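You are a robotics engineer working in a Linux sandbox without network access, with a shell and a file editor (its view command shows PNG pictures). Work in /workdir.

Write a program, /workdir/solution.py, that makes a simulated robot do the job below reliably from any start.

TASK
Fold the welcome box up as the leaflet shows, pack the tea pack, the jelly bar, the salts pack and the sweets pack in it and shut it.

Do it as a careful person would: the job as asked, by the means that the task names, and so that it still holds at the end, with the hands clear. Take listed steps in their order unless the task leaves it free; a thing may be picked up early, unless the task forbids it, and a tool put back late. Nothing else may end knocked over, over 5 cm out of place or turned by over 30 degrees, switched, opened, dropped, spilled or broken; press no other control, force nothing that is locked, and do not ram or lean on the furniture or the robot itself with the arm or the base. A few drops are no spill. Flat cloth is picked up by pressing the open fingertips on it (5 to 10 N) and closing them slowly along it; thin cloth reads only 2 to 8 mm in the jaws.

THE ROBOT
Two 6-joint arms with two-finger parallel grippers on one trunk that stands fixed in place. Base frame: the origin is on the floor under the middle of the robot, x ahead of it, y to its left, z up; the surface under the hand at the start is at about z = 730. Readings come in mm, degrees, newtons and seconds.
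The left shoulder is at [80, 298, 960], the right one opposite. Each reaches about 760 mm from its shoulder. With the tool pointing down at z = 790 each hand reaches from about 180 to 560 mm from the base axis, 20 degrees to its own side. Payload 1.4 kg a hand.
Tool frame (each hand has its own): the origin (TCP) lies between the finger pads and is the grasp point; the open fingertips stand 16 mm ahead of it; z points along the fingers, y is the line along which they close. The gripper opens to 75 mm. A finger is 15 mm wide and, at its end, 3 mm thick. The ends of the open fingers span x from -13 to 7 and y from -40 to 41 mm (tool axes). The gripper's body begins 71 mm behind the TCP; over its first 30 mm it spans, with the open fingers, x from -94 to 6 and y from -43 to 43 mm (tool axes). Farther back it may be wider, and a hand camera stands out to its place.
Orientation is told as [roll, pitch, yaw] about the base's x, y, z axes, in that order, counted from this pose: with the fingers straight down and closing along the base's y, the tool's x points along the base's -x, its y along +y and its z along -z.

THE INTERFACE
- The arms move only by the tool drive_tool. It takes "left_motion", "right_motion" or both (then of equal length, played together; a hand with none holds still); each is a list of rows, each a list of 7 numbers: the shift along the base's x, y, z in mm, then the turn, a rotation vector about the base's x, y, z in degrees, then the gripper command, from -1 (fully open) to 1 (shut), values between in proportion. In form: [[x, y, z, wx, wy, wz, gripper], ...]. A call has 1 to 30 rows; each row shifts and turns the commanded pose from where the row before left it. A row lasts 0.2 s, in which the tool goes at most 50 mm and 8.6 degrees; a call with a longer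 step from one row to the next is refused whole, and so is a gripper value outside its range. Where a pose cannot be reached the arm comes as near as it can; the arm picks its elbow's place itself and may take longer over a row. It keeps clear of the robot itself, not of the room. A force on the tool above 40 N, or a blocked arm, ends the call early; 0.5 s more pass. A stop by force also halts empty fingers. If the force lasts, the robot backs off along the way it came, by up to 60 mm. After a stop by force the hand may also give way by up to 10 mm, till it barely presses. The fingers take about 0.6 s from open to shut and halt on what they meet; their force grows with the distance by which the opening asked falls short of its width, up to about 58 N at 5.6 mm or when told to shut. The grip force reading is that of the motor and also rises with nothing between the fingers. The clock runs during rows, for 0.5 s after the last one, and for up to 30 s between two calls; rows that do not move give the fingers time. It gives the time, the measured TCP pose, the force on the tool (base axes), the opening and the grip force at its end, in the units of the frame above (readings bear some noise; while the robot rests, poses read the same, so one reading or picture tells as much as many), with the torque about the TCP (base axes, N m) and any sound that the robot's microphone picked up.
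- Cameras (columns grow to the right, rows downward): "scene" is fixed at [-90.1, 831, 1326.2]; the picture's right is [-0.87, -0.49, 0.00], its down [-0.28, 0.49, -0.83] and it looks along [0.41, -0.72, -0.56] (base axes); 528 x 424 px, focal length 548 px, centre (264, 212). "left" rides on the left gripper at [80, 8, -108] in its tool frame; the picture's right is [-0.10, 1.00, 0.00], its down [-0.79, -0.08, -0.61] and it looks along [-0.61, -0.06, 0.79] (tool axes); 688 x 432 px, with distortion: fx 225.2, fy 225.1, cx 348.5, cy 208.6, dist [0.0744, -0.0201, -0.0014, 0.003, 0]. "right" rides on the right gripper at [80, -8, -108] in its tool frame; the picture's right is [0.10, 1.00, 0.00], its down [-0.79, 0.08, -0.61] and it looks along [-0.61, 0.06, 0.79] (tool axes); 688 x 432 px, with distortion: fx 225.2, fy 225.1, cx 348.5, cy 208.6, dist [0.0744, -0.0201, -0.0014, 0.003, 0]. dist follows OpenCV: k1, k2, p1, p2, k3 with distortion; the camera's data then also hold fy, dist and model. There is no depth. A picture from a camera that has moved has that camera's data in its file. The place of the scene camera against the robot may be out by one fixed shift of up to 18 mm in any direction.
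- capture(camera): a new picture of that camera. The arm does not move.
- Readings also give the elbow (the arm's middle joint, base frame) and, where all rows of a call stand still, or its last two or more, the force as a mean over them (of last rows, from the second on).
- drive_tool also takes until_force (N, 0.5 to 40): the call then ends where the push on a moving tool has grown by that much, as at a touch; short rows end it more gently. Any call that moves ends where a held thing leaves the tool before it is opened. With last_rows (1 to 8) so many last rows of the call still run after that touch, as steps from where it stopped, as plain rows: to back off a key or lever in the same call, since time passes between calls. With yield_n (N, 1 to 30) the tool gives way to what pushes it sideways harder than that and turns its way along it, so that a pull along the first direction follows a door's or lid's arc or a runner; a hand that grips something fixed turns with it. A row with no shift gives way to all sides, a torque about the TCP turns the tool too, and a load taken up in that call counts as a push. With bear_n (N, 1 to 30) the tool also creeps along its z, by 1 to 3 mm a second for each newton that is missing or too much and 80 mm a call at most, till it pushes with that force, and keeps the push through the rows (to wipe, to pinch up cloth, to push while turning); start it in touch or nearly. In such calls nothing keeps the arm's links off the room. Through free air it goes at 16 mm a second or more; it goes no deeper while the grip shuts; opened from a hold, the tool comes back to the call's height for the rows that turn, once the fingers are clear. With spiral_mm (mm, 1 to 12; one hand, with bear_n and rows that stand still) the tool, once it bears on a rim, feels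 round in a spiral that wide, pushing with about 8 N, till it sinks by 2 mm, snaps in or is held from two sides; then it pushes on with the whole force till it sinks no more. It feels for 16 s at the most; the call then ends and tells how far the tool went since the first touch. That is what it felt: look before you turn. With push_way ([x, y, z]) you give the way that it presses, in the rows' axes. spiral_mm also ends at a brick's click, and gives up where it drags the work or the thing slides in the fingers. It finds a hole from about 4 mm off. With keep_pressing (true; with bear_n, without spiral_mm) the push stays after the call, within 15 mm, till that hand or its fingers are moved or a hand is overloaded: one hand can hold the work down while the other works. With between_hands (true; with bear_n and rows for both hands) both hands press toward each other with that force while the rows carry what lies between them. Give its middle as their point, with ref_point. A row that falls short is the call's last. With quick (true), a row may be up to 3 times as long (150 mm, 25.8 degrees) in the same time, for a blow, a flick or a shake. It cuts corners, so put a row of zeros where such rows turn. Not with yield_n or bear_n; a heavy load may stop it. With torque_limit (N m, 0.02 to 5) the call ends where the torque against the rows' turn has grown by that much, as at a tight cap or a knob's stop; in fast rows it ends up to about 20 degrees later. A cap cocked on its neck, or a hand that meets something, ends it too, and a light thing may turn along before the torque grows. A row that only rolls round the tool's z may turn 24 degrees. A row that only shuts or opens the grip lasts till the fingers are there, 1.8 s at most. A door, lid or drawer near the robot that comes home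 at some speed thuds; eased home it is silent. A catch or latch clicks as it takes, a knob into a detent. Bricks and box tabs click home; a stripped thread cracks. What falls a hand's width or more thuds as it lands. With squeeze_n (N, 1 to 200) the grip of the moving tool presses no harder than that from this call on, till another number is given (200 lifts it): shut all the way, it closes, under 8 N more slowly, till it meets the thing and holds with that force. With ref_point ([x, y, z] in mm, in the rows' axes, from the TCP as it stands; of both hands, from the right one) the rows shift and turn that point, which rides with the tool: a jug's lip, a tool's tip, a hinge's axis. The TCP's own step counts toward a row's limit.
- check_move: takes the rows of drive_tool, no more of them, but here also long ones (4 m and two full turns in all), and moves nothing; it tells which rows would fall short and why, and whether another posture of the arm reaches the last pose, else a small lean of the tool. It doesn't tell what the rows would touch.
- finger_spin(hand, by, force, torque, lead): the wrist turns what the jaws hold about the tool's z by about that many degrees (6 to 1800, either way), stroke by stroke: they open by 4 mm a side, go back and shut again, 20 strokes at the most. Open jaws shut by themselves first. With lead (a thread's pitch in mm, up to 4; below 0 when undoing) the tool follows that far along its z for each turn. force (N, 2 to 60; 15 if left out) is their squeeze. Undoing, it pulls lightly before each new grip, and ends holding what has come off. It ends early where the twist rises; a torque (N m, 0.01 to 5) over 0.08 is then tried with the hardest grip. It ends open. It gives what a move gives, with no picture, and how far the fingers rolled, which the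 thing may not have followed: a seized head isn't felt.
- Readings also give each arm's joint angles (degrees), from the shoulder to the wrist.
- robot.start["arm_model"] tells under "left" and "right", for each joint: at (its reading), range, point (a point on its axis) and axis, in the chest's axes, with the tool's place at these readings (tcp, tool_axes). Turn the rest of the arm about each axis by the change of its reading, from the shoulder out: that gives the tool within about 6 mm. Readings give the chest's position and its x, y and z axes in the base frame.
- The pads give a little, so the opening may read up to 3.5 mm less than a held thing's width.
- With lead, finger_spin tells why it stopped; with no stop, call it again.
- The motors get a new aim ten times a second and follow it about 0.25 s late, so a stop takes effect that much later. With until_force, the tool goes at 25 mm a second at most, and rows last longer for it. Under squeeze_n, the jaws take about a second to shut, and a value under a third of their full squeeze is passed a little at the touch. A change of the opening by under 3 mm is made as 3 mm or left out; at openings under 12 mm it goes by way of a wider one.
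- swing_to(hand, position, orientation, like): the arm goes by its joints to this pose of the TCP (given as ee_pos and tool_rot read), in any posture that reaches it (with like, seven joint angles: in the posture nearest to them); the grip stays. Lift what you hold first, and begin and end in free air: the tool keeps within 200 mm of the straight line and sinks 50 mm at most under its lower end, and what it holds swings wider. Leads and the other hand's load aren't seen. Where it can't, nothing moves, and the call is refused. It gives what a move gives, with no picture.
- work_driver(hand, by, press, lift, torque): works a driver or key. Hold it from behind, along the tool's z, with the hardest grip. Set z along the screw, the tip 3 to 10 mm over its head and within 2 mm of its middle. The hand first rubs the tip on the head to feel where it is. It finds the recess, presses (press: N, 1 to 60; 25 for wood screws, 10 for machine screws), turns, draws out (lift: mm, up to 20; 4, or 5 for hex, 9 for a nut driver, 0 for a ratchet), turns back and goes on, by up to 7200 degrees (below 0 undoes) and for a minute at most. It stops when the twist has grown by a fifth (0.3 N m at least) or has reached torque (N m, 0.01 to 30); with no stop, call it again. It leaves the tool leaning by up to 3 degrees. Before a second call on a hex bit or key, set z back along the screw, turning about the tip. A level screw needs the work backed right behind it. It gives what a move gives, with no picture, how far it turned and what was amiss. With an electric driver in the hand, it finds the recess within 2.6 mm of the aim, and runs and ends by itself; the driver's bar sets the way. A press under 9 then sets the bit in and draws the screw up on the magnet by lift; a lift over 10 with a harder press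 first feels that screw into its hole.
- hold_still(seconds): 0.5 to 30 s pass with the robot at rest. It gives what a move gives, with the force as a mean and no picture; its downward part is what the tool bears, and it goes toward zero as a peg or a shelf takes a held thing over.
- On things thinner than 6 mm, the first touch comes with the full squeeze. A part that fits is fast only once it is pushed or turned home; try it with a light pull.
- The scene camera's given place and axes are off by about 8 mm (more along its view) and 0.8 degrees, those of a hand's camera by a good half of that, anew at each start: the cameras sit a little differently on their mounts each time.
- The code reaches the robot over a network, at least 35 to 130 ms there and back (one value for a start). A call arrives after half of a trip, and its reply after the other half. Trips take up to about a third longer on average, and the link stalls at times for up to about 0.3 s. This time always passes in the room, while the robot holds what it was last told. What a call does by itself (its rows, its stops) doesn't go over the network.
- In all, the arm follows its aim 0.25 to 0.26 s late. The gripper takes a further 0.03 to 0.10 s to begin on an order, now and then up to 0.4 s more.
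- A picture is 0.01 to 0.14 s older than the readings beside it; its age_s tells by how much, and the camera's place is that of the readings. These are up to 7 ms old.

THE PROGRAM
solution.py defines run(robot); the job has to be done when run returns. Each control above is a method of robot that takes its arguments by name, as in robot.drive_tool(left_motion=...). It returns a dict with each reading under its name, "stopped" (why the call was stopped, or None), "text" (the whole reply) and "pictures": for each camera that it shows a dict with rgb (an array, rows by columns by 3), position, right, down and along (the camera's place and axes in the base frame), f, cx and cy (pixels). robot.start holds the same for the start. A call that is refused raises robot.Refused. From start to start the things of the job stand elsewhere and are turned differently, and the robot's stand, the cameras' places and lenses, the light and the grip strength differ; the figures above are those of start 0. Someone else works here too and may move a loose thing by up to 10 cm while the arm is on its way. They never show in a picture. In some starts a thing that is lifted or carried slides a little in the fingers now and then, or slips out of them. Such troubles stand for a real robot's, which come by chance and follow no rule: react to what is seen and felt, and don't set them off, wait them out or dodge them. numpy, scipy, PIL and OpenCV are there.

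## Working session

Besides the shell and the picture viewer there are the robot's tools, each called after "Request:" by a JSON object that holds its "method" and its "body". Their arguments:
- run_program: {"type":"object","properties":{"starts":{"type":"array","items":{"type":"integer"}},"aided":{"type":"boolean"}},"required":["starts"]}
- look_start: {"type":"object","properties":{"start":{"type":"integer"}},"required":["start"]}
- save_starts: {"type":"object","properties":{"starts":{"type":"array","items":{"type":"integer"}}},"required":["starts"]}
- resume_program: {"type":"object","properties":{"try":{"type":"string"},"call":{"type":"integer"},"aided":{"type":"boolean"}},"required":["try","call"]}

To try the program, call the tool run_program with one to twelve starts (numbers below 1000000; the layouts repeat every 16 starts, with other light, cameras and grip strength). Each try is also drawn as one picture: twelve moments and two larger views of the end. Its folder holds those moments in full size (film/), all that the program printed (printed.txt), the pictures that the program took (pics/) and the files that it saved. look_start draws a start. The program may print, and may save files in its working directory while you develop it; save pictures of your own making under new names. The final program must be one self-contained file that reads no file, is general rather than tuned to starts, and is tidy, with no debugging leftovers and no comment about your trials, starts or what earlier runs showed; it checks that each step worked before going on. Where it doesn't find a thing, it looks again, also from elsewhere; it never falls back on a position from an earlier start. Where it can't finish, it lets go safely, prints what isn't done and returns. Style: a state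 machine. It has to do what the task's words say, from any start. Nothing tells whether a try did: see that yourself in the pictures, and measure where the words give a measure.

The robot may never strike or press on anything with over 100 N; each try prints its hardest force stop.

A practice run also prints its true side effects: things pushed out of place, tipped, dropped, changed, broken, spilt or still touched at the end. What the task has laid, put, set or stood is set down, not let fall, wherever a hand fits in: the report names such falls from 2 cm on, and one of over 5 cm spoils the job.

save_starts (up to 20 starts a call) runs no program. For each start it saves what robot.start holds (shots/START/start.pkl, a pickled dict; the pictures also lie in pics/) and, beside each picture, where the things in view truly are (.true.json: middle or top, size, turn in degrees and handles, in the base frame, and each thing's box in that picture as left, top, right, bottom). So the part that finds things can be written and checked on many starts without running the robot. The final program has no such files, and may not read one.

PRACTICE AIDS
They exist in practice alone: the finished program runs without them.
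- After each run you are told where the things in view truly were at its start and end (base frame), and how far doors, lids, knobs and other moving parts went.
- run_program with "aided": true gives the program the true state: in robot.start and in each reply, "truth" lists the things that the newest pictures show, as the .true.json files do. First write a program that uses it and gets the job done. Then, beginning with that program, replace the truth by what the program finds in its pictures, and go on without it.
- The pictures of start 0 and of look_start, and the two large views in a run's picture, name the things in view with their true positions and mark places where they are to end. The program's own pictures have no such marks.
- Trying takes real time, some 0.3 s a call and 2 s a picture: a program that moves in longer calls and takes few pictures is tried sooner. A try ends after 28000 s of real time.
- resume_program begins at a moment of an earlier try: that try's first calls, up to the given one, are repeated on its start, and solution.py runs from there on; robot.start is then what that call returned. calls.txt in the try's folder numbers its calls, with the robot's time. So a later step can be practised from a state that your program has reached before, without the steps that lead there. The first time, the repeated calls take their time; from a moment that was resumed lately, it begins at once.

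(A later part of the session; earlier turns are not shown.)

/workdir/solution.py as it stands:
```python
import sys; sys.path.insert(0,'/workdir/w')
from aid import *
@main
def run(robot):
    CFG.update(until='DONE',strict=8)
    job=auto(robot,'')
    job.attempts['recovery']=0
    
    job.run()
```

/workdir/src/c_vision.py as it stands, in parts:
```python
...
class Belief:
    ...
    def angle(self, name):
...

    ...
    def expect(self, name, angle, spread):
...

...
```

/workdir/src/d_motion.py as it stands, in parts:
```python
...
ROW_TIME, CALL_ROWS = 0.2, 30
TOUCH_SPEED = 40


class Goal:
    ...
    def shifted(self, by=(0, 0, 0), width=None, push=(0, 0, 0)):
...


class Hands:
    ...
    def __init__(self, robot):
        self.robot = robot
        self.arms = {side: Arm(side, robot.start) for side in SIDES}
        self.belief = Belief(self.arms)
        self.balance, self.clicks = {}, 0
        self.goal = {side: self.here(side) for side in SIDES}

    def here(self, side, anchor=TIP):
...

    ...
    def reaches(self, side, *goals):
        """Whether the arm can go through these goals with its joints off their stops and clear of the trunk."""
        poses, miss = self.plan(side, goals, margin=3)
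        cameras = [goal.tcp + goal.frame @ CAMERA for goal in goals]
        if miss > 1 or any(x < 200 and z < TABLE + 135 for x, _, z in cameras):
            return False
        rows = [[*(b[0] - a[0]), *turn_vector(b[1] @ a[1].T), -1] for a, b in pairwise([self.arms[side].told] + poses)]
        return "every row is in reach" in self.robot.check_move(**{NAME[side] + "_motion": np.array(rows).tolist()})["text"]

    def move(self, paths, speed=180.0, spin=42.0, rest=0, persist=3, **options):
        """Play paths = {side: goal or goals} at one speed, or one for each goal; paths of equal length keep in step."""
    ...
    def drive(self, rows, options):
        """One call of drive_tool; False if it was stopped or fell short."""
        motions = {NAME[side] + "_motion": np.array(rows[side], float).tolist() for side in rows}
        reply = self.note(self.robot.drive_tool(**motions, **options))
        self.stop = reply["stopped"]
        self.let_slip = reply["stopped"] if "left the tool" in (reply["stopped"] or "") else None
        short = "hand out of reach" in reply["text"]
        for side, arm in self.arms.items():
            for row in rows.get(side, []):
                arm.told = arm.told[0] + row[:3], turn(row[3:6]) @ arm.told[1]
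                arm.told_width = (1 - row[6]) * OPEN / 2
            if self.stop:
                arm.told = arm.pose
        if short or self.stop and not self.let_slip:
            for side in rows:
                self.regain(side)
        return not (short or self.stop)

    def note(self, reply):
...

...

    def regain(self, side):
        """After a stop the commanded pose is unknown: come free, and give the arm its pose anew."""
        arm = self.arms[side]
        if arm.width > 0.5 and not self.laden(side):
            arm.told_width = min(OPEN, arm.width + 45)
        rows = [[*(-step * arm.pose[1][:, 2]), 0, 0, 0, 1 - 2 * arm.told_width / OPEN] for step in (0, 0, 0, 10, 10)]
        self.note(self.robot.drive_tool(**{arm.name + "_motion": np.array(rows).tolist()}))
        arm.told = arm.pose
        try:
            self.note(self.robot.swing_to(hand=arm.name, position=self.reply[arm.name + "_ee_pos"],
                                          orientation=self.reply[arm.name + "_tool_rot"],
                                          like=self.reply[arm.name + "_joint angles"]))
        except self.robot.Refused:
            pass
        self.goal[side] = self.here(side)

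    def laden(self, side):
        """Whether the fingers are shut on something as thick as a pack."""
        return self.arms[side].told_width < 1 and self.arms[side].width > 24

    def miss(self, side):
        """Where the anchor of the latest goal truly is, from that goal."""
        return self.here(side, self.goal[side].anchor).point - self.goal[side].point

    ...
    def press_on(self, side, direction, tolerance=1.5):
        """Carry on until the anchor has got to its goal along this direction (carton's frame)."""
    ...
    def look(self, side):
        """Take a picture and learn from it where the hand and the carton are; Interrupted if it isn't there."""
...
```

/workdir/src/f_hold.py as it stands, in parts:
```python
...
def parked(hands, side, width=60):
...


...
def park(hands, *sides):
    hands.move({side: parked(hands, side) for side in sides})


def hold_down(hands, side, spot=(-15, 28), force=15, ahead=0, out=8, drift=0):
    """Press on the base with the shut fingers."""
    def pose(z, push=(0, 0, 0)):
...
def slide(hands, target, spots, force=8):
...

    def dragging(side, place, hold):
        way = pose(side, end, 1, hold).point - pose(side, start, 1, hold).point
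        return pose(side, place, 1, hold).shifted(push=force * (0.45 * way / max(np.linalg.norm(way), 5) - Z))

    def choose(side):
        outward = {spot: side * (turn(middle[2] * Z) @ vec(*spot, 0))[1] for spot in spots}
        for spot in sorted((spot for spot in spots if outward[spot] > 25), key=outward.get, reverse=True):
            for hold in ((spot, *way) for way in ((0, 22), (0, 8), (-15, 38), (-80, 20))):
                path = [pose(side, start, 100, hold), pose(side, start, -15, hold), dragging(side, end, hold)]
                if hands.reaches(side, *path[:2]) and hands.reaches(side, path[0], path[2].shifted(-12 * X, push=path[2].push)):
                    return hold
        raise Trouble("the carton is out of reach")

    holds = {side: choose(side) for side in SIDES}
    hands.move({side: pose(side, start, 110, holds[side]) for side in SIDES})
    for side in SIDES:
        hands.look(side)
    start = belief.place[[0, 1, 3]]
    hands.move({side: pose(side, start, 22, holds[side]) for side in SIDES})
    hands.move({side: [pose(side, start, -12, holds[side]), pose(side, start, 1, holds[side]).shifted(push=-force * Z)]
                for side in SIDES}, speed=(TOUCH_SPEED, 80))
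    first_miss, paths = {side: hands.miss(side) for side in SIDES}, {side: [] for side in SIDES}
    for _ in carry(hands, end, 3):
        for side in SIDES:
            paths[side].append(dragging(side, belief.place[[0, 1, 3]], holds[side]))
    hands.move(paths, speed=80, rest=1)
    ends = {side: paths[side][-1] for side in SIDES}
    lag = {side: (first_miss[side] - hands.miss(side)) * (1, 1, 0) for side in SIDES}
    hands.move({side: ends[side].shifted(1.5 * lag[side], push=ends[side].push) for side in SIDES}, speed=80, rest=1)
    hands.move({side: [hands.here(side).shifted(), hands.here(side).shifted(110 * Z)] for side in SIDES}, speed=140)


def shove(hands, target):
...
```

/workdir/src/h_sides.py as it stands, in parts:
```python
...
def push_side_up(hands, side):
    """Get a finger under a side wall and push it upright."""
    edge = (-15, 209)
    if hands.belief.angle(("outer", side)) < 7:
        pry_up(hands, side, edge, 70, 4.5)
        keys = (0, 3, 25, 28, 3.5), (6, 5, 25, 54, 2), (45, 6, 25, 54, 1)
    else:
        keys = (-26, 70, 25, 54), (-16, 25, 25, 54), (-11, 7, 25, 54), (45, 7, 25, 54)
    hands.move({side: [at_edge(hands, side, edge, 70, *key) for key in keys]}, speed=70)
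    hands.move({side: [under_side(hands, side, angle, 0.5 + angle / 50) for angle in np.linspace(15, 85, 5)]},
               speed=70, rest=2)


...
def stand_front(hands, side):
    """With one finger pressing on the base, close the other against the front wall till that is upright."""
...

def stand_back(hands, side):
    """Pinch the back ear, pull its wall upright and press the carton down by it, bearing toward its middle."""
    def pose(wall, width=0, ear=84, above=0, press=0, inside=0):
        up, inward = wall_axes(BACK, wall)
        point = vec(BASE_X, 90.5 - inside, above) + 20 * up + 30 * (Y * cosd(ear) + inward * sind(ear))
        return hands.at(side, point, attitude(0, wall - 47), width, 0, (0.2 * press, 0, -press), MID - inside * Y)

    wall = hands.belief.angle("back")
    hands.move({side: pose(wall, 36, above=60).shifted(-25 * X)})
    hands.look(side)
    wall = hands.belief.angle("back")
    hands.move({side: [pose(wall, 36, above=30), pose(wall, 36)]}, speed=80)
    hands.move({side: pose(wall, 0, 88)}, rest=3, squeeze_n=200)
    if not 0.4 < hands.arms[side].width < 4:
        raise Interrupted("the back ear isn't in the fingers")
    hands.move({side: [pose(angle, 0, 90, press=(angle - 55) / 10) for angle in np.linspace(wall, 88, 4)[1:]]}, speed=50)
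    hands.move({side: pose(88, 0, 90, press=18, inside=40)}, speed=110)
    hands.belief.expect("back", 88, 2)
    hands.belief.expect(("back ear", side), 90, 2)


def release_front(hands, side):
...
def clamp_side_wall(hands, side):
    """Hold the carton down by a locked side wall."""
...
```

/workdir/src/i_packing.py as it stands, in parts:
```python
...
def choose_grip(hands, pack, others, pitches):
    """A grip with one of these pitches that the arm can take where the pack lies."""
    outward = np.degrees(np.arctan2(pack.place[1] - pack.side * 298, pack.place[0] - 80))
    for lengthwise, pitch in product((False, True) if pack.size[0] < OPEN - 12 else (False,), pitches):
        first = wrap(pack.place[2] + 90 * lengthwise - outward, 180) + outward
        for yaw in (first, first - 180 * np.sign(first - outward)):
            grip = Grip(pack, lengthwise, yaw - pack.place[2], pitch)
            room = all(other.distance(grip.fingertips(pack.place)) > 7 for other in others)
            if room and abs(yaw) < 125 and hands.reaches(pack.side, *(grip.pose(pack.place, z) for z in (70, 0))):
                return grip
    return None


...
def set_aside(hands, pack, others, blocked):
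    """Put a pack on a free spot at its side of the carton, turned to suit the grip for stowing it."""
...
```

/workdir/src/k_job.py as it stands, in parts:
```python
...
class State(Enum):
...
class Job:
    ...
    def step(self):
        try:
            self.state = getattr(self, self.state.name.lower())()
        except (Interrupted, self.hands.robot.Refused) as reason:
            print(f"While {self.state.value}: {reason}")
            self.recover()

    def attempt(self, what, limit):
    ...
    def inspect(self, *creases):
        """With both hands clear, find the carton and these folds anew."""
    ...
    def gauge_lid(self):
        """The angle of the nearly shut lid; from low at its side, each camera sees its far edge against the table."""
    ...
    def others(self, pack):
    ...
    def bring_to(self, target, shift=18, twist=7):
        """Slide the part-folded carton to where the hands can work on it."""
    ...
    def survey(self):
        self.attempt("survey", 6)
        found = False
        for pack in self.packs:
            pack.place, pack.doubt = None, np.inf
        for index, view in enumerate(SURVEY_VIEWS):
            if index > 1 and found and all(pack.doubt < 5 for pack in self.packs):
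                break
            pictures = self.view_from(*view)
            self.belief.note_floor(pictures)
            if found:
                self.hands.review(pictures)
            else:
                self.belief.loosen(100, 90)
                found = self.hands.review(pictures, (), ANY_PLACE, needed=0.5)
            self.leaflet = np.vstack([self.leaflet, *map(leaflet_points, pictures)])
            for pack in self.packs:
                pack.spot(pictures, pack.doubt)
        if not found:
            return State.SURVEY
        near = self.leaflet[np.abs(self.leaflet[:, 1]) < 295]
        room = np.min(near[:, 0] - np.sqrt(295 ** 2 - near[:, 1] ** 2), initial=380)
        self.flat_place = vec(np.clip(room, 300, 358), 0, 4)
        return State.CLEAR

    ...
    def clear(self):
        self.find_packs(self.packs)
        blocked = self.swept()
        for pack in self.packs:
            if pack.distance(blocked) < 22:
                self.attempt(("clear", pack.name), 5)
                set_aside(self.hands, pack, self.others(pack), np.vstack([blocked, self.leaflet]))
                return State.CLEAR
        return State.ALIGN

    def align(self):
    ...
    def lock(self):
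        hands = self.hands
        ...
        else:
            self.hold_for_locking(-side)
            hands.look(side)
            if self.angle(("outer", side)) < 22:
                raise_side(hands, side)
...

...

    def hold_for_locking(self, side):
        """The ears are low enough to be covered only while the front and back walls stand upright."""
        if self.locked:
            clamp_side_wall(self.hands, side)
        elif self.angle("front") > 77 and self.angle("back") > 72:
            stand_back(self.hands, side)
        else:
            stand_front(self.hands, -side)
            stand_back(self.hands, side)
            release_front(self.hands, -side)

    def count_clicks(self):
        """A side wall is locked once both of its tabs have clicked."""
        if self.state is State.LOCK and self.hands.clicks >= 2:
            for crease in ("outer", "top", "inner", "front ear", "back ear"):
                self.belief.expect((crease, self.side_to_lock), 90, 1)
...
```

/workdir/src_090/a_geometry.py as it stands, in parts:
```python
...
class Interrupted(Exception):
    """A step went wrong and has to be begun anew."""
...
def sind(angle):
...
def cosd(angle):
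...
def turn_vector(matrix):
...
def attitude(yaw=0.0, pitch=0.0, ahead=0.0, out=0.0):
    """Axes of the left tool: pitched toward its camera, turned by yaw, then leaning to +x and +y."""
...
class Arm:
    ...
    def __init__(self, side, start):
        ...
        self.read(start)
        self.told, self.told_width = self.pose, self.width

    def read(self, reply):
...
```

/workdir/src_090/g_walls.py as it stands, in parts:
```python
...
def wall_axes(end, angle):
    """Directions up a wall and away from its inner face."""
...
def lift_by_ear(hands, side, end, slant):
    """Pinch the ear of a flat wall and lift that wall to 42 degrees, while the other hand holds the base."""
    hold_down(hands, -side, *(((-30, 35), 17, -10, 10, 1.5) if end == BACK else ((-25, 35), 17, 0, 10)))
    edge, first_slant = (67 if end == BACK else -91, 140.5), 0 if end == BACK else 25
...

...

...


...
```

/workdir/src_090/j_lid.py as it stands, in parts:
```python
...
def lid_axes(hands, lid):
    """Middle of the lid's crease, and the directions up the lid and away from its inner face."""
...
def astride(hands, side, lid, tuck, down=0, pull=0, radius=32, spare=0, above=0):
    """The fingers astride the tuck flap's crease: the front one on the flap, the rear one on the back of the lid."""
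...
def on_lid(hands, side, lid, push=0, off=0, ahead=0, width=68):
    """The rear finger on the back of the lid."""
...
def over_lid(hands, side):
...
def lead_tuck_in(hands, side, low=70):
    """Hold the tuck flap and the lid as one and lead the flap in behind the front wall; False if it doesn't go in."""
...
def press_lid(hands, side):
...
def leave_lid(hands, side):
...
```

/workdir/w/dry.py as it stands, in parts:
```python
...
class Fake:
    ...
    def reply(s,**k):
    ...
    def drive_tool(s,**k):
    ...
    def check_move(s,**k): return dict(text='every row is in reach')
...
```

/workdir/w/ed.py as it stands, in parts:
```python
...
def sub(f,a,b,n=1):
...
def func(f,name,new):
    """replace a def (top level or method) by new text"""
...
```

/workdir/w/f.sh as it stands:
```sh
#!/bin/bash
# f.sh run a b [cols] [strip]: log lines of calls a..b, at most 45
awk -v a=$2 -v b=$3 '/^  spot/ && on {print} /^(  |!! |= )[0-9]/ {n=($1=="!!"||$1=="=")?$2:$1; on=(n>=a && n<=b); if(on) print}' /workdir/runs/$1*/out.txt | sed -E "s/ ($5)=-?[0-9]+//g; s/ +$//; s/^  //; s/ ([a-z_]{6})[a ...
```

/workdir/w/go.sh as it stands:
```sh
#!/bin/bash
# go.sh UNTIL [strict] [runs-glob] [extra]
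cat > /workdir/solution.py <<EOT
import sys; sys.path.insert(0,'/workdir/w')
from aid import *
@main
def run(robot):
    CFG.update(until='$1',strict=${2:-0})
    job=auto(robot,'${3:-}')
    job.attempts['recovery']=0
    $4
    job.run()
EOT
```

```bash
cd /workdir; cp -r src src_093; cd w; cat ed.py; cat > e1.py <<'E'
from ed import *
# stale commands
sub('a','''        self.told, self.told_width = self.pose, self.width
''','''        self.told, self.told_width, self.told_known = self.pose, self.width, True
''')
sub('d','''            if self.stop:
                arm.told = arm.pose
''','''            if self.stop:
                arm.told, arm.told_known = arm.pose, False
        self.room += 8 * short
''')
func('d','regain','''    def regain(self, side):
        """Come free of whatever has stopped the hand."""
        arm = self.arms[side]
        if arm.width > 0.5 and not self.laden(side):
            arm.told_width = min(OPEN, arm.width + 45)
        rows = [[*(-step * arm.pose[1][:, 2]), 0, 0, 0, 1 - 2 * arm.told_width / OPEN] for step in (0, 0, 0, 10, 10)]
        self.note(self.robot.drive_tool(**{arm.name + "_motion": np.array(rows).tolist()}))
        self.renew(side)

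    def renew(self, side):
        """After a stop the commanded pose is unknown: in free air, give the arm its pose anew."""
        arm = self.arms[side]
        arm.told = arm.pose
        try:
            self.note(self.robot.swing_to(hand=arm.name, position=self.reply[arm.name + "_ee_pos"],
                                          orientation=self.reply[arm.name + "_tool_rot"],
                                          like=self.reply[arm.name + "_joint angles"]))
            arm.told_known = True
        except self.robot.Refused:
            pass
        self.goal[side] = self.here(side)
''')
sub('f','''    hands.move({side: parked(hands, side) for side in sides})
''','''    hands.move({side: parked(hands, side) for side in sides})
    for side in sides:
        if not hands.arms[side].told_known:
            hands.renew(side)
''')
# room from the trunk
sub('d','''        self.balance, self.clicks = {}, 0
''','''        self.balance, self.clicks, self.room = {}, 0, TRUNK_ROOM
''')
sub('d','''TOUCH_SPEED = 40
''','''TOUCH_SPEED = 40
TRUNK_ROOM = 10     # kept spare toward the trunk; it grows whenever a pose proves out of reach
''')
sub('d','''        rows = [[*(b[0] - a[0]), *turn_vector(b[1] @ a[1].T), -1] for a, b in pairwise([self.arms[side].told] + poses)]
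        return "every row is in reach" in self.robot.check_move(**{NAME[side] + "_motion": np.array(rows).tolist()})["text"]
''','''        rows = np.array([[*(b[0] - a[0]), *turn_vector(b[1] @ a[1].T), -1]
                         for a, b in pairwise([self.arms[side].told] + poses)])
        rows[0, 0] -= self.room
        return "every row is in reach" in self.robot.check_move(**{NAME[side] + "_motion": rows.tolist()})["text"]
''')
sub('f','''                path = [pose(side, start, 100, hold), pose(side, start, -15, hold), dragging(side, end, hold)]
                if hands.reaches(side, *path[:2]) and hands.reaches(side, path[0], path[2].shifted(-12 * X, push=path[2].push)):
                    return hold
''','''                down = [pose(side, start, z, hold) for z in (110, 65, 25, -12)]
                if hands.reaches(side, *down, pressing(side, hold), dragging(side, middle, hold), dragging(side, end, hold)):
                    return hold
''')
sub('f','''    def dragging(side, place, hold):
''','''    def pressing(side, hold):
        return pose(side, start, 1, hold).shifted(push=-force * Z)

    def dragging(side, place, hold):
''')
sub('f','''    hands.move({side: [pose(side, start, -12, holds[side]), pose(side, start, 1, holds[side]).shifted(push=-force * Z)]
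                for side in SIDES}, speed=(TOUCH_SPEED, 80))
''','''    hands.move({side: [pose(side, start, -12, holds[side]), pressing(side, holds[side])] for side in SIDES},
               speed=(TOUCH_SPEED, 80))
''')
sub('f','''    ends = {side: paths[side][-1] for side in SIDES}
    lag = {side: (first_miss[side] - hands.miss(side)) * (1, 1, 0) for side in SIDES}
    hands.move({side: ends[side].shifted(1.5 * lag[side], push=ends[side].push) for side in SIDES}, speed=80, rest=1)
''','''    lag = {side: (first_miss[side] - hands.miss(side)) * (1, 1, 0) for side in SIDES}
    ends = {side: paths[side][-1].shifted(1.5 * lag[side], push=paths[side][-1].push) for side in SIDES}
    hands.move({side: ends[side] if hands.reaches(side, ends[side]) else paths[side][-1] for side in SIDES}, speed=80, rest=1)
''')
sub('i','''for z in (70, 0))):''','''for z in (70, 47, 24, 0))):''')
sub('k','''        try:
            self.state = getattr(self, self.state.name.lower())()
        except''','''        try:
            self.state = getattr(self, self.state.name.lower())()
            if self.state is not State.SURVEY and ... :
                pass
        except''') if 0 else None
sub('k','''        self.attempt("survey", 6)''','''        self.attempt("survey", 8)''')
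sub('k','''                set_aside(self.hands, pack, self.others(pack), np.vstack([blocked, self.leaflet]))
                return State.CLEAR
''','''                set_aside(self.hands, pack, self.others(pack), np.vstack([blocked, self.leaflet]))
                self.hands.room = TRUNK_ROOM
                return State.CLEAR
''')
sub('f','''hands.here(side).shifted(110 * Z)] for side in SIDES}, speed=140)
''','''hands.here(side).shifted(110 * Z)] for side in SIDES}, speed=140)
    hands.room = TRUNK_ROOM
''')
sub('g','((-30, 35), 17, -10, 10, 1.5)','((-30, 35), 15, -10, 10, 1.4)')
sub('h','edge = (-15, 209)','edge = (-10, 209)')
# back wall check
func('h','stand_back','''def on_back_ear(hands, side, wall, width=0, ear=90, above=0, press=0, inside=0):
    up, inward = wall_axes(BACK, wall)
    point = vec(BASE_X, 90.5 - inside, above) + 20 * up + 30 * (Y * cosd(ear) + inward * sind(ear))
    return hands.at(side, point, attitude(0, wall - 47), width, 0, (0.2 * press, 0, -press), MID - inside * Y)


def stand_back(hands, side):
    """Pinch the back ear, pull its wall upright and press the carton down by it, bearing toward its middle."""
    def pose(*key, **more):
        return on_back_ear(hands, side, *key, **more)

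    wall = hands.belief.angle("back")
    hands.move({side: pose(wall, 36, 84, above=60).shifted(-25 * X)})
    hands.look(side)
    wall = hands.belief.angle("back")
    hands.move({side: [pose(wall, 36, 84, above=30), pose(wall, 36, 84)]}, speed=80)
    hands.move({side: pose(wall, 0, 88)}, rest=3, squeeze_n=200)
    if not 0.4 < hands.arms[side].width < 4:
        raise Interrupted("the back ear isn't in the fingers")
    hands.move({side: [pose(angle, press=(angle - 55) / 10) for angle in np.linspace(wall, 88, 4)[1:]]}, speed=50)
    hands.move({side: pose(88, press=18, inside=40)}, speed=110)
    hands.belief.expect("back", 88, 2)
    hands.belief.expect(("back ear", side), 90, 2)


def true_up_back(hands, side):
    """Look at the held back wall from the other hand, and turn it on if it isn't upright yet."""
    aim = 88
    for _ in range(2):
        hands.belief.expect("back", 85, 6)
        hands.look(-side)
        short = 90 - hands.belief.angle("back")
        hands.belief.expect("back", 88, 2)
        if short < 3.5:
            break
        aim += min(short, 8)
        hands.move({side: on_back_ear(hands, side, aim, press=18, inside=40)}, speed=60, rest=1)
''')
func('k','hold_for_locking','''    def hold_for_locking(self, side):
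        """The ears are low enough to be covered only while the front and back walls stand upright."""
        hands = self.hands
        if self.locked:
            clamp_side_wall(hands, side)
            hands.look(-side)
            return
        if self.angle("front") > 77 and self.angle("back") > 72:
            stand_back(hands, side)
        else:
            stand_front(hands, -side)
            stand_back(hands, side)
            release_front(hands, -side)
        true_up_back(hands, side)
''')
sub('k','''            self.hold_for_locking(-side)
            hands.look(side)
''','''            self.hold_for_locking(-side)
''')
E
python3 e1.py; cd ..; diff <(cat src_093/*.py) <(cat src/*.py) | wc -l
```

```text
import re
def sub(f,a,b,n=1):
    p='/workdir/src/'+[x for x in __import__('os').listdir('/workdir/src') if x.startswith(f+'_')][0]; s=open(p).read()
    assert s.count(a)>=1,('missing',f,a[:60]); assert n==0 or s.count(a)==n,('count',f,a[:60],s.count(a)); open(p,'w').write(s.replace(a,b))
def func(f,name,new):
    """replace a def (top level or method) by new text"""
    p='/workdir/src/'+[x for x in __import__('os').listdir('/workdir/src') if x.startswith(f+'_')][0]; L=open(p).read().split('\n')
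    i=[k for k,l in enumerate(L) if re.match(r'\s{0,4}def '+name+r'\(',l)]; assert len(i)==1,(name,i); i=i[0]; ind=len(L[i])-len(L[i].lstrip()); j=i+1
    while j<len(L) and (not L[j].strip() or len(L[j])-len(L[j].lstrip())>ind): j+=1
    if new:
        while not L[j-1].strip(): j-=1
    open(p,'w').write('\n'.join(L[:i]+(new.strip('\n').split('\n') if new else [])+L[j:]))
149
```

```bash
cd /workdir/w; cat > e1.py <<'E'
from ed import *
func('j','lead_tuck_in','''def lead_tuck_in(hands, side, low=74):
    """Hold the tuck flap and the lid as one and lead the flap in behind the front wall; False if it doesn't go in."""
    def pose(lid, tuck, *forces, **more):
        return astride(hands, side, lid, tuck, *forces, **more)

    first = max(hands.belief.angle("lid"), 0)
    hands.move({side: pose(first, 90, spare=18, above=55)})
    hands.look(side)
    if first < 25:
        hands.move({side: pose(first, 90, spare=13, above=24)}, speed=100)
        hands.move({side: [pose(first, 100, 1.4, spare=9), pose(first, 114, 2.7, spare=1)]}, speed=50)
    else:
        hands.move({side: pose(first, 70, spare=16, above=20)}, speed=100)
        hands.move({side: [pose(first - tuck / 15, tuck, (tuck - 70) / 16, spare=(116 - tuck) / 3)
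                           for tuck in (75, 88, 101, 114)]}, speed=50, rest=1)
    for lids in np.split(np.linspace(first, low, 9)[1:], 4):
        hands.move({side: [pose(lid, 114, np.interp(lid, (10, 45), (2.3, 1.2)), 0.3 + lid / 80) for lid in lids]}, speed=60)
    hands.press_on(side, lid_axes(hands, low)[2], 3)
    hands.move({side: [on_lid(hands, side, low, 2.4, 0, -8, 50), on_lid(hands, side, 81, 3)]}, speed=50)
    return hands.miss(side)[2] < 8


def behind_carton(hands, side, off, z, y=0, press=0):
    return hands.at(side, (BASE_X + off, y, z), attitude(-90, 25), OPEN, -1, -press * Z)


def back_up(hands, side):
    """Stand a finger on the table right behind the carton, so that this can't slide away."""
    hands.move({side: [behind_carton(hands, side, 0, 125, 190), behind_carton(hands, side, 22, 90)]})
    hands.look(side)
    hands.move({side: [behind_carton(hands, side, 14, 20), behind_carton(hands, side, 3, 8)]}, speed=100)
    hands.move({side: [behind_carton(hands, side, 3, -8), behind_carton(hands, side, 3, 0, press=9)]}, speed=(TOUCH_SPEED, 100))


def leave_back(hands, side):
    keys = (5, 5), (22, 90), (0, 125, 190)
    hands.move({side: [behind_carton(hands, side, *key) for key in keys]}, speed=120)
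''')
func('k','lid','''    def lid(self):
        hands, side, lid = self.hands, RIGHT, self.angle("lid")
        if lid > 68 and self.gauge_lid() > 86.5:
            return State.DONE
        self.attempt("lid", 6)
        if lid > 68:
            hands.move({side: [over_lid(hands, side), on_lid(hands, side, self.angle("lid"), off=25)]})
            tucked = True
        else:
            self.bring_to(LID_PLACE, 26, 10)
            if lid >= 25:
                back_up(hands, -side)
            hands.move({side: over_lid(hands, side)})
            tucked = lead_tuck_in(hands, side)
        if tucked:
            press_lid(hands, side)
        leave_lid(hands, side)
        if 25 <= lid <= 68:
            leave_back(hands, -side)
        self.belief.expect("lid", 88 if tucked else 45, 6)
        self.belief.expect("tuck", 92 if tucked else 64, 6)
        self.inspect("lid", "tuck")
        return State.LID
''')
E
python3 e1.py; cat lib.py | head -20; bash go.sh DONE 3 093_start14 "job.step(); job.step(); return"
```

```text
import glob,os,sys,pickle,time
import numpy as np
np.set_printoptions(precision=1,suppress=True,linewidth=170)
def load(g,d='/workdir/src'):
    for f in sorted(glob.glob(d+'/[a-z]_*.py')): exec(compile(open(f).read(),f,'exec'),g)
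load(globals())
def overlay(b,pic,name=None,zoom=1,allp=False):
    im=cv2.resize(np.clip(pic.rgb,0,255).astype(np.uint8),None,fx=zoom,fy=zoom,interpolation=cv2.INTER_CUBIC)
    pa,pts,al,ou,hid=b.visible_edges(pic,b.frames)
    for p,h in zip(pic.project(pts),hid): cv2.circle(im,tuple(np.round((p+.5)*zoom-.5).astype(int)),0 if zoom==1 else 1,(255,0,0) if h else (0,255,255),-1)
    if name: cv2.putText(im,name,(4,14),0,0.5,(255,255,0))
    return im
def sheet(ims,cols,f='/workdir/w/t.png',sc=1):
    ims=[cv2.resize(i,None,fx=sc,fy=sc,interpolation=cv2.INTER_AREA) for i in ims]
    ims=ims+[0*ims[0]]*(-len(ims)%cols)
    cv2.imwrite(f,np.vstack([np.hstack(ims[i:i+cols]) for i in range(0,len(ims),cols)])[...,::-1])
```

Request:
{"method": "resume_program", "body": {"try": "093_start14", "call": 579, "aided": true}}

```text
start 14: the program ran to its end; ended at 948 s after 22 calls; force stops 0; side effects: none; picture: runs/094_start14/film.png
truly, at the start (base frame, mm): welcome box middle [319.0, 37.0, 731.0], turned -73.0 degrees; tea pack middle [449.0, 267.0, 738.0], turned -142.0 degrees; welcome box inside top [323.0, 38.0, 732.0], turned -73.0 degrees; jelly bar middle [510.0, 150.0, 740.0], turned 49.0 degrees; salts pack middle [436.0, -255.0, 738.0], turned -5.0 degrees; sweets pack middle [268.0, -297.0, 738.0], turned -119.0 degrees; welcome box right inner wall middle [374.0, -138.0, 731.0], turned to -0.0 degrees (shut 90.0, open 0.0); welcome box right wall top middle [365.0, -109.0, 731.0], turned to -0.0 degrees (shut 90.0, open 0.0); welcome box right outer wall middle [356.0, -80.0, 731.0], turned to -0.0 degrees (shut 90.0, open 0.0); welcome box right front ear middle [275.0, -98.0, 731.0], turned to -0.0 degrees (shut 90.0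, open 0.0); welcome box right back ear middle [433.0, -49.0, 731.0], turned to 0.0 degrees (shut 90.0, open 0.0); welcome box right lid wing middle [513.0, -14.0, 731.0], turned to 0.0 degrees (shut 90.0, open 0.0); welcome box front wall middle [239.0, 12.0, 731.0], turned to 0.0 degrees (shut 90.0, open 0.0); welcome box back wall middle [400.0, 62.0, 731.0], turned to -0.0 degrees (shut 90.0, open 0.0); welcome box lid middle [480.0, 87.0, 731.0], turned to -0.0 degrees (shut 90.0, open 0.0); welcome box left inner wall middle [265.0, 212.0, 731.0], turned to -0.0 degrees (shut 90.0, open 0.0)
truly, at the end (base frame, mm): welcome box right wall top middle [355.0, -91.0, 788.0], turned to 85.4 degrees (shut 90.0, open 0.0); welcome box left wall top middle [345.0, 91.0, 788.0], turned to 88.1 degrees (shut 90.0, open 0.0); welcome box right outer wall middle [355.0, -93.0, 760.0], turned to 89.5 degrees (shut 90.0, open 0.0); welcome box left outer wall middle [344.0, 94.0, 760.0], turned to 89.5 degrees (shut 90.0, open 0.0); welcome box right inner wall middle [355.0, -88.0, 760.0], turned to 93.8 degrees (shut 90.0, open 0.0); welcome box left inner wall middle [345.0, 89.0, 760.0], turned to 91.3 degrees (shut 90.0, open 0.0); welcome box right lid wing middle [354.0, -82.0, 765.0], turned to 95.6 degrees (shut 90.0, open 0.0); welcome box left lid wing middle [345.0, 84.0, 765.0], turned to 93.8 degrees (shut 90.0, open 0.0); welcome box lid middle [350.0, 0.0, 786.0], turned to 91.5 degrees (shut 90.0, open 0.0); welcome box front wall middle [293.0, -3.0, 759.0], turned to 89.3 degrees (shut 90.0, open 0.0); welcome box tuck flap middle [296.0, -3.0, 758.0], turned to 88.0 degrees (shut 90.0, open 0.0); welcome box back wall middle [405.0, 3.0, 760.0], turned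 to 90.7 degrees (shut 90.0, open 0.0); welcome box leaflet middle [717.0, -73.0, 863.0], turned -91.0 degrees
truly, parts that move: welcome box right inner wall turns from 90 (shut) to 0 (open) degrees: -0 at the start, -0.9 to 110.5 on the way, 93.8 at the end; welcome box right wall top turns from 90 (shut) to 0 (open) degrees: -0 at the start, -1 to 87.9 on the way, 85.4 at the end; welcome box right outer wall turns from 90 (shut) to 0 (open) degrees: -0 at the start, -2.7 to 90.5 on the way, 89.5 at the end; welcome box right front ear turns from 90 (shut) to 0 (open) degrees: -0 at the start, -5.1 to 142.2 on the way, 89.5 at the end; welcome box right back ear turns from 90 (shut) to 0 (open) degrees: 0 at the start, -10.4 to 148.4 on the way, 89.5 at the end; welcome box right lid wing turns from 90 (shut) to 0 (open) degrees: 0 at the start, -34.8 to 167.7 on the way, 95.6 at the end; welcome box front wall turns from 90 (shut) to 0 (open) degrees: 0 at the start, 0 to 141.1 on the way, 89.3 at the end; welcome box back wall turns from 90 (shut) to 0 (open) degrees: -0 at the start, -0 to 143.1 on the way, 90.7 at the end
```

```bash
cd /workdir; N=30 bash w/f.sh 094_start14 579 610 140 'LBE|LFE|RBE|RFE|LIW|RIW|LOW|ROW|LWT|RWT|LLW|RLW|BW|FW'; ls -a runs/094_start14 | head -0; tail -5 runs/093_start14/calls.txt >/dev/null
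```

```text
580 back_u:142 l(79 1 92) F(-2 2 0) w73.7 B(364 5 0)0 LID=53
581 back_u:143 look l d (3 2 2) err (0 -6 -1)
582 back_u:144 l(64 2 9) F(-1 1 0) w73.7 B(357 4 0)3 LID=53
583 back_u:145 l(68 2 -1) F(2 1 8) w73.7 B(356 4 0)3 LID=52
584 lid:399 r(-8 152 233) F(-1 0 0) w49.9 B(356 4 0)3 LID=52
585 lead_t:120 r(-53 3 149) F(1 1 0) w56.2 B(356 4 0)3 LID=52 TF=72
586 lead_t:121 look r d (8 -5 -1) err (5 -6 -3) RIW~90/94
587 lead_t:126 r(-56 1 125) F(1 0 -1) w53.0 B(356 4 0)3 LID=52 TF=72
588 lead_t:127 r(-37 1 100) F(-4 0 1) w37.8 B(356 4 0)3 LID=54 TF=125
589 lead_t:130 r(-49 4 75) F(-2 0 0) w37.4 B(356 4 0)3 LID=68 TF=115
590 lead_t:130 r(-51 3 67) F(-1 0 2) w40.6 B(356 4 0)3 LID=71 TF=113
591 lead_t:130 r(-52 4 59) F(-2 1 1) w44.1 B(356 4 0)3 LID=75 TF=113
592 lead_t:130 r(-51 3 52) F(-2 0 2) w49.1 B(356 4 0)3 LID=79 TF=113
593 lead_t:132 r(-12 3 63) F(0 0 2) w68.2 B(350 0 0)3 LID=85 TF=94
594 press_:154 r(-14 5 55) F(-1 0 20) w68.2 B(350 0 0)3 LID=92 TF=88
595 leave_:159 r(-13 7 74) F(0 -1 0) w68.2 B(350 0 0)3 LID=92 TF=88
596 leave_:160 r(-7 152 231) F(1 0 1) w49.1 B(350 0 0)3 LID=92
597 leave_:150 l(60 192 124) F(0 0 0) w73.7 B(350 0 0)3
598 inspec:61 l(-30 241 129) F(1 0 0) w61.2 | r(-32 241 127) F(-2 0 0) w58.1 B(350 0 0)3
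= 599 review 0.98  err (1 -7 -1) LID~113/nan TF~91/nan
601 park:20 l(-30 241 129) F(1 0 0) w61.2 | r(-31 240 127) F(0 0 0) w58.1 B(350 0 0)3
```

```bash
cd /workdir/w; cat > e1.py <<'E'
from ed import *
sub('j','''    hands.move({side: [behind_carton(hands, side, 14, 20), behind_carton(hands, side, 3, 8)]}, speed=100)
    hands.move({side: [behind_carton(hands, side, 3, -8), behind_carton(hands, side, 3, 0, press=9)]}, speed=(TOUCH_SPEED, 100))
''','''    hands.move({side: [behind_carton(hands, side, *key) for key in ((15, 20), (6, 8), (6, -8), (6, 0, 0, 9))]},
               speed=(100, 100, TOUCH_SPEED, 100))
''')
sub('j','keys = (5, 5), (22, 90)','keys = (8, 5), (22, 90)')
E
python3 e1.py; bash go.sh DONE 8
```

```text
(no output)
```

Request:
{"method": "run_program", "body": {"starts": [32,36,43,46,47,33,35,39,41,42,34,77], "aided": true}}

```text
start 32: the program ran to its end; ended at 784 s after 526 calls; force stops 0; side effects: none; picture: runs/095_start32/film.png
truly, at the start (base frame, mm): welcome box middle [411.0, 125.0, 731.0], turned -92.0 degrees; tea pack middle [513.0, 364.0, 738.0], turned 137.0 degrees; welcome box inside top [415.0, 125.0, 732.0], turned -92.0 degrees; jelly bar middle [364.0, 502.0, 738.0], turned -44.0 degrees; salts pack middle [617.0, -112.0, 738.0], turned -129.0 degrees; sweets pack middle [275.0, -58.0, 738.0], turned 57.0 degrees; welcome box left front ear middle [333.0, 244.0, 731.0], turned to -0.0 degrees (shut 90.0, open 0.0); welcome box left inner wall middle [419.0, 308.0, 731.0], turned to 0.0 degrees (shut 90.0, open 0.0); welcome box left wall top middle [417.0, 277.0, 731.0], turned to 0.0 degrees (shut 90.0, open 0.0); welcome box left outer wall middle [416.0, 247.0, 731.0], turned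 to -0.0 degrees (shut 90.0, open 0.0); welcome box front wall middle [327.0, 128.0, 731.0], turned to 0.0 degrees (shut 90.0, open 0.0); welcome box left back ear middle [499.0, 237.0, 731.0], turned to 0.0 degrees (shut 90.0, open 0.0); welcome box back wall middle [496.0, 121.0, 731.0], turned to -0.0 degrees (shut 90.0, open 0.0); welcome box right front ear middle [323.0, 13.0, 731.0], turned to -0.0 degrees (shut 90.0, open 0.0); welcome box left lid wing middle [585.0, 224.0, 731.0], turned to 0.0 degrees (shut 90.0, open 0.0); welcome box right outer wall middle [406.0, 3.0, 731.0], turned to 0.0 degrees (shut 90.0, open 0.0)
truly, at the end (base frame, mm): welcome box left outer wall middle [361.0, 90.0, 760.0], turned to 89.5 degrees (shut 90.0, open 0.0); welcome box left wall top middle [361.0, 88.0, 788.0], turned to 87.7 degrees (shut 90.0, open 0.0); welcome box right outer wall middle [366.0, -97.0, 760.0], turned to 89.5 degrees (shut 90.0, open 0.0); welcome box right wall top middle [366.0, -95.0, 788.0], turned to 86.1 degrees (shut 90.0, open 0.0); welcome box left inner wall middle [361.0, 85.0, 760.0], turned to 92.0 degrees (shut 90.0, open 0.0); welcome box right inner wall middle [366.0, -92.0, 760.0], turned to 93.2 degrees (shut 90.0, open 0.0); welcome box left lid wing middle [360.0, 79.0, 765.0], turned to 95.4 degrees (shut 90.0, open 0.0); welcome box tuck flap middle [309.0, -5.0, 758.0], turned to 88.3 degrees (shut 90.0, open 0.0); welcome box front wall middle [307.0, -5.0, 759.0], turned to 89.3 degrees (shut 90.0, open 0.0); welcome box lid middle [364.0, -4.0, 786.0], turned to 91.2 degrees (shut 90.0, open 0.0)
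truly, parts that move: welcome box left front ear turns from 90 (shut) to 0 (open) degrees: -0 at the start, -4.2 to 149.2 on the way, 89.5 at the end; welcome box left inner wall turns from 90 (shut) to 0 (open) degrees: 0 at the start, 0 to 106.2 on the way, 92 at the end; welcome box left wall top turns from 90 (shut) to 0 (open) degrees: 0 at the start, -0.2 to 101.2 on the way, 87.7 at the end; welcome box left outer wall turns from 90 (shut) to 0 (open) degrees: -0 at the start, -0 to 90.5 on the way, 89.5 at the end; welcome box front wall turns from 90 (shut) to 0 (open) degrees: 0 at the start, 0 to 141.3 on the way, 89.3 at the end; welcome box left back ear turns from 90 (shut) to 0 (open) degrees: 0 at the start, -6 to 140 on the way, 89.5 at the end; welcome box back wall turns from 90 (shut) to 0 (open) degrees: -0 at the start, -0 to 142.3 on the way, 91.3 at the end; welcome box right front ear turns from 90 (shut) to 0 (open) degrees: -0 at the start, -2.3 to 143.1 on the way, 89.5 at the end

start 36: the program ran to its end; ended at 1133 s after 817 calls; force stops 0; side effects: none; picture: runs/095_start36/film.png
truly, at the start (base frame, mm): welcome box middle [350.0, -69.0, 731.0], turned -94.0 degrees; tea pack middle [452.0, 247.0, 738.0], turned 178.0 degrees; welcome box inside top [354.0, -69.0, 732.0], turned -94.0 degrees; jelly bar middle [391.0, 353.0, 738.0], turned 121.0 degrees; salts pack middle [450.0, -242.0, 740.0], turned 82.0 degrees; sweets pack middle [369.0, -354.0, 738.0], turned -112.0 degrees; welcome box left inner wall middle [362.0, 114.0, 731.0], turned to 0.0 degrees (shut 90.0, open 0.0); welcome box left wall top middle [360.0, 84.0, 731.0], turned to 0.0 degrees (shut 90.0, open 0.0); welcome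 box left front ear middle [275.0, 52.0, 731.0], turned to -0.0 degrees (shut 90.0, open 0.0); welcome box left outer wall middle [358.0, 53.0, 731.0], turned to -0.0 degrees (shut 90.0, open 0.0); welcome box right front ear middle [259.0, -178.0, 731.0], turned to -0.0 degrees (shut 90.0, open 0.0); welcome box right outer wall middle [341.0, -190.0, 731.0], turned to 0.0 degrees (shut 90.0, open 0.0); welcome box right wall top middle [339.0, -221.0, 731.0], turned to 0.0 degrees (shut 90.0, open 0.0); welcome box front wall middle [266.0, -63.0, 731.0], turned to 0.0 degrees (shut 90.0, open 0.0); welcome box right inner wall middle [337.0, -251.0, 731.0], turned to 0.0 degrees (shut 90.0, open 0.0); welcome box right back ear middle [425.0, -190.0, 731.0], turned to -0.0 degrees (shut 90.0, open 0.0)
truly, at the end (base frame, mm): welcome box middle [368.0, 22.0, 731.0], turned -96.0 degrees; tea pack middle [470.0, 380.0, 738.0], turned -180.0 degrees; welcome box inside top [372.0, 22.0, 732.0], turned -96.0 degrees; jelly bar middle [391.0, 353.0, 738.0], turned 121.0 degrees; salts pack middle [462.0, -324.0, 738.0], turned 3.0 degrees; sweets pack middle [369.0, -354.0, 738.0], turned -112.0 degrees; welcome box left inner wall middle [385.0, 187.0, 784.0], turned to 0.5 degrees (shut 90.0, open 0.0); welcome box right inner wall middle [355.0, -103.0, 782.0], turned to 76.1 degrees (shut 90.0, open 0.0); welcome box left wall top middle [383.0, 163.0, 766.0], turned to 0.4 degrees (shut 90.0, open 0.0); welcome box right wall top middle [353.0, -121.0, 761.0], turned to 30.6 degrees (shut 90.0, open 0.0); welcome box right lid wing middle [437.0, -92.0, 842.0], turned to -1.2 degrees (shut 90.0, open 0.0); welcome box left lid wing middle [461.0, 119.0, 842.0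], turned to -5.9 degrees (shut 90.0, open 0.0); welcome box right front ear middle [316.0, -75.0, 762.0], turned to 62.9 degrees (shut 90.0, open 0.0); welcome box left outer wall middle [380.0, 138.0, 748.0], turned to 36.2 degrees (shut 90.0, open 0.0); welcome box right outer wall middle [356.0, -96.0, 745.0], turned to 29.0 degrees (shut 90.0, open 0.0); welcome box left front ear middle [339.0, 121.0, 763.0], turned to 80.2 degrees (shut 90.0, open 0.0)
truly, parts that move: welcome box left inner wall turns from 90 (shut) to 0 (open) degrees: 0 at the start, 0 to 6.1 on the way, 0.5 at the end; welcome box left wall top turns from 90 (shut) to 0 (open) degrees: 0 at the start, -0.2 to 6.6 on the way, 0.4 at the end; welcome box left front ear turns from 90 (shut) to 0 (open) degrees: -0 at the start, -3.1 to 158.8 on the way, 80.2 at the end; welcome box left outer wall turns from 90 (shut) to 0 (open) degrees: -0 at the start, -1.9 to 86.6 on the way, 36.2 at the end; welcome box right front ear turns from 90 (shut) to 0 (open) degrees: -0 at the start, -1 to 138.9 on the way, 62.9 at the end; welcome box right outer wall turns from 90 (shut) to 0 (open) degrees: 0 at the start, -1.5 to 90.5 on the way, 29 at the end; welcome box right wall top turns from 90 (shut) to 0 (open) degrees: 0 at the start, -0.2 to 55.4 on the way, 30.6 at the end; welcome box front wall turns from 90 (shut) to 0 (open) degrees: 0 at the start, 0 to 140.6 on the way, 71.6 at the end

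start 43: the program ran to its end; ended at 764 s after 523 calls; force stops 0; side effects: none; picture: runs/095_start43/film.png
truly, at the start (base frame, mm): welcome box middle [307.0, 12.0, 731.0], turned -52.0 degrees; tea pack middle [409.0, 315.0, 738.0], turned 85.0 degrees; welcome box inside top [310.0, 15.0, 732.0], turned -52.0 degrees; jelly bar middle [214.0, 287.0, 738.0], turned 91.0 degrees; salts pack middle [597.0, -240.0, 738.0], turned -79.0 degrees; sweets pack middle [209.0, -246.0, 738.0], turned -14.0 degrees; welcome box left lid wing middle [375.0, 201.0, 731.0], turned to 0.0 degrees (shut 90.0, open 0.0); welcome box left back ear middle [301.0, 154.0, 731.0], turned to 0.0 degrees (shut 90.0, open 0.0); welcome box lid middle [439.0, 116.0, 731.0], turned to -0.0 degrees (shut 90.0, open 0.0); welcome box tuck flap middle [502.0, 166.0, 731.0], turned to -0.0 degrees (shut 90.0, open 0.0); welcome box back wall middle [374.0, 65.0, 731.0], turned to -0.0 degrees (shut 90.0, open 0.0); welcome box left outer wall middle [232.0, 108.0, 731.0], turned to -0.0 degrees (shut 90.0, open 0.0); welcome box left wall top middle [213.0, 132.0, 731.0], turned to 0.0 degrees (shut 90.0, open 0.0); welcome box front wall middle [241.0, -40.0, 731.0], turned to 0.0 degrees (shut 90.0, open 0.0); welcome box left inner wall middle [194.0, 156.0, 731.0], turned to 0.0 degrees (shut 90.0, open 0.0); welcome box right front ear middle [314.0, -130.0, 731.0], turned to -0.0 degrees (shut 90.0, open 0.0)
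truly, at the end (base frame, mm): welcome box left outer wall middle [391.0, 87.0, 760.0], turned to 89.5 degrees (shut 90.0, open 0.0); welcome box left wall top middle [390.0, 85.0, 788.0], turned to 88.1 degrees (shut 90.0, open 0.0); welcome box right outer wall middle [366.0, -98.0, 760.0], turned to 89.5 degrees (shut 90.0, open 0.0); welcome box right wall top middle [366.0, -96.0, 788.0], turned to 87.4 degrees (shut 90.0, open 0.0); welcome box left inner wall middle [390.0, 82.0, 760.0], turned to 91.6 degrees (shut 90.0, open 0.0); welcome box right inner wall middle [366.0, -93.0, 760.0], turned to 91.8 degrees (shut 90.0, open 0.0); welcome box right lid wing middle [366.0, -88.0, 765.0], turned to 94.0 degrees (shut 90.0, open 0.0); welcome box tuck flap middle [324.0, 2.0, 758.0], turned to 88.5 degrees (shut 90.0, open 0.0); welcome box front wall middle [322.0, 2.0, 759.0], turned to 89.3 degrees (shut 90.0, open 0.0); welcome box lid middle [378.0, -5.0, 786.0], turned to 91.1 degrees (shut 90.0, open 0.0); welcome box leaflet middle [740.0, 85.0, 863.0], turned -84.0 degrees
truly, parts that move: welcome box left lid wing turns from 90 (shut) to 0 (open) degrees: 0 at the start, -0.6 to 167.5 on the way, 95.4 at the end; welcome box left back ear turns from 90 (shut) to 0 (open) degrees: 0 at the start, -5.1 to 146.5 on the way, 89.5 at the end; welcome box lid turns from 90 (shut) to 0 (open) degrees: -0 at the start, -3.3 to 91.1 on the way, 91.1 at the end; welcome box tuck flap turns from 90 (shut) to 0 (open) degrees: -0 at the start, -0 to 127.8 on the way, 88.5 at the end; welcome box back wall turns from 90 (shut) to 0 (open) degrees: -0 at the start, -0 to 142.7 on the way, 91.1 at the end; welcome box left outer wall turns from 90 (shut)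 to 0 (open) degrees: -0 at the start, -0 to 90.5 on the way, 89.5 at the end; welcome box left wall top turns from 90 (shut) to 0 (open) degrees: 0 at the start, -1.1 to 100.9 on the way, 88.1 at the end; welcome box front wall turns from 90 (shut) to 0 (open) degrees: 0 at the start, 0 to 141.2 on the way, 89.3 at the end

start 46: the program ran to its end; ended at 995 s after 643 calls; force stops 0; side effects: none; picture: runs/095_start46/film.png
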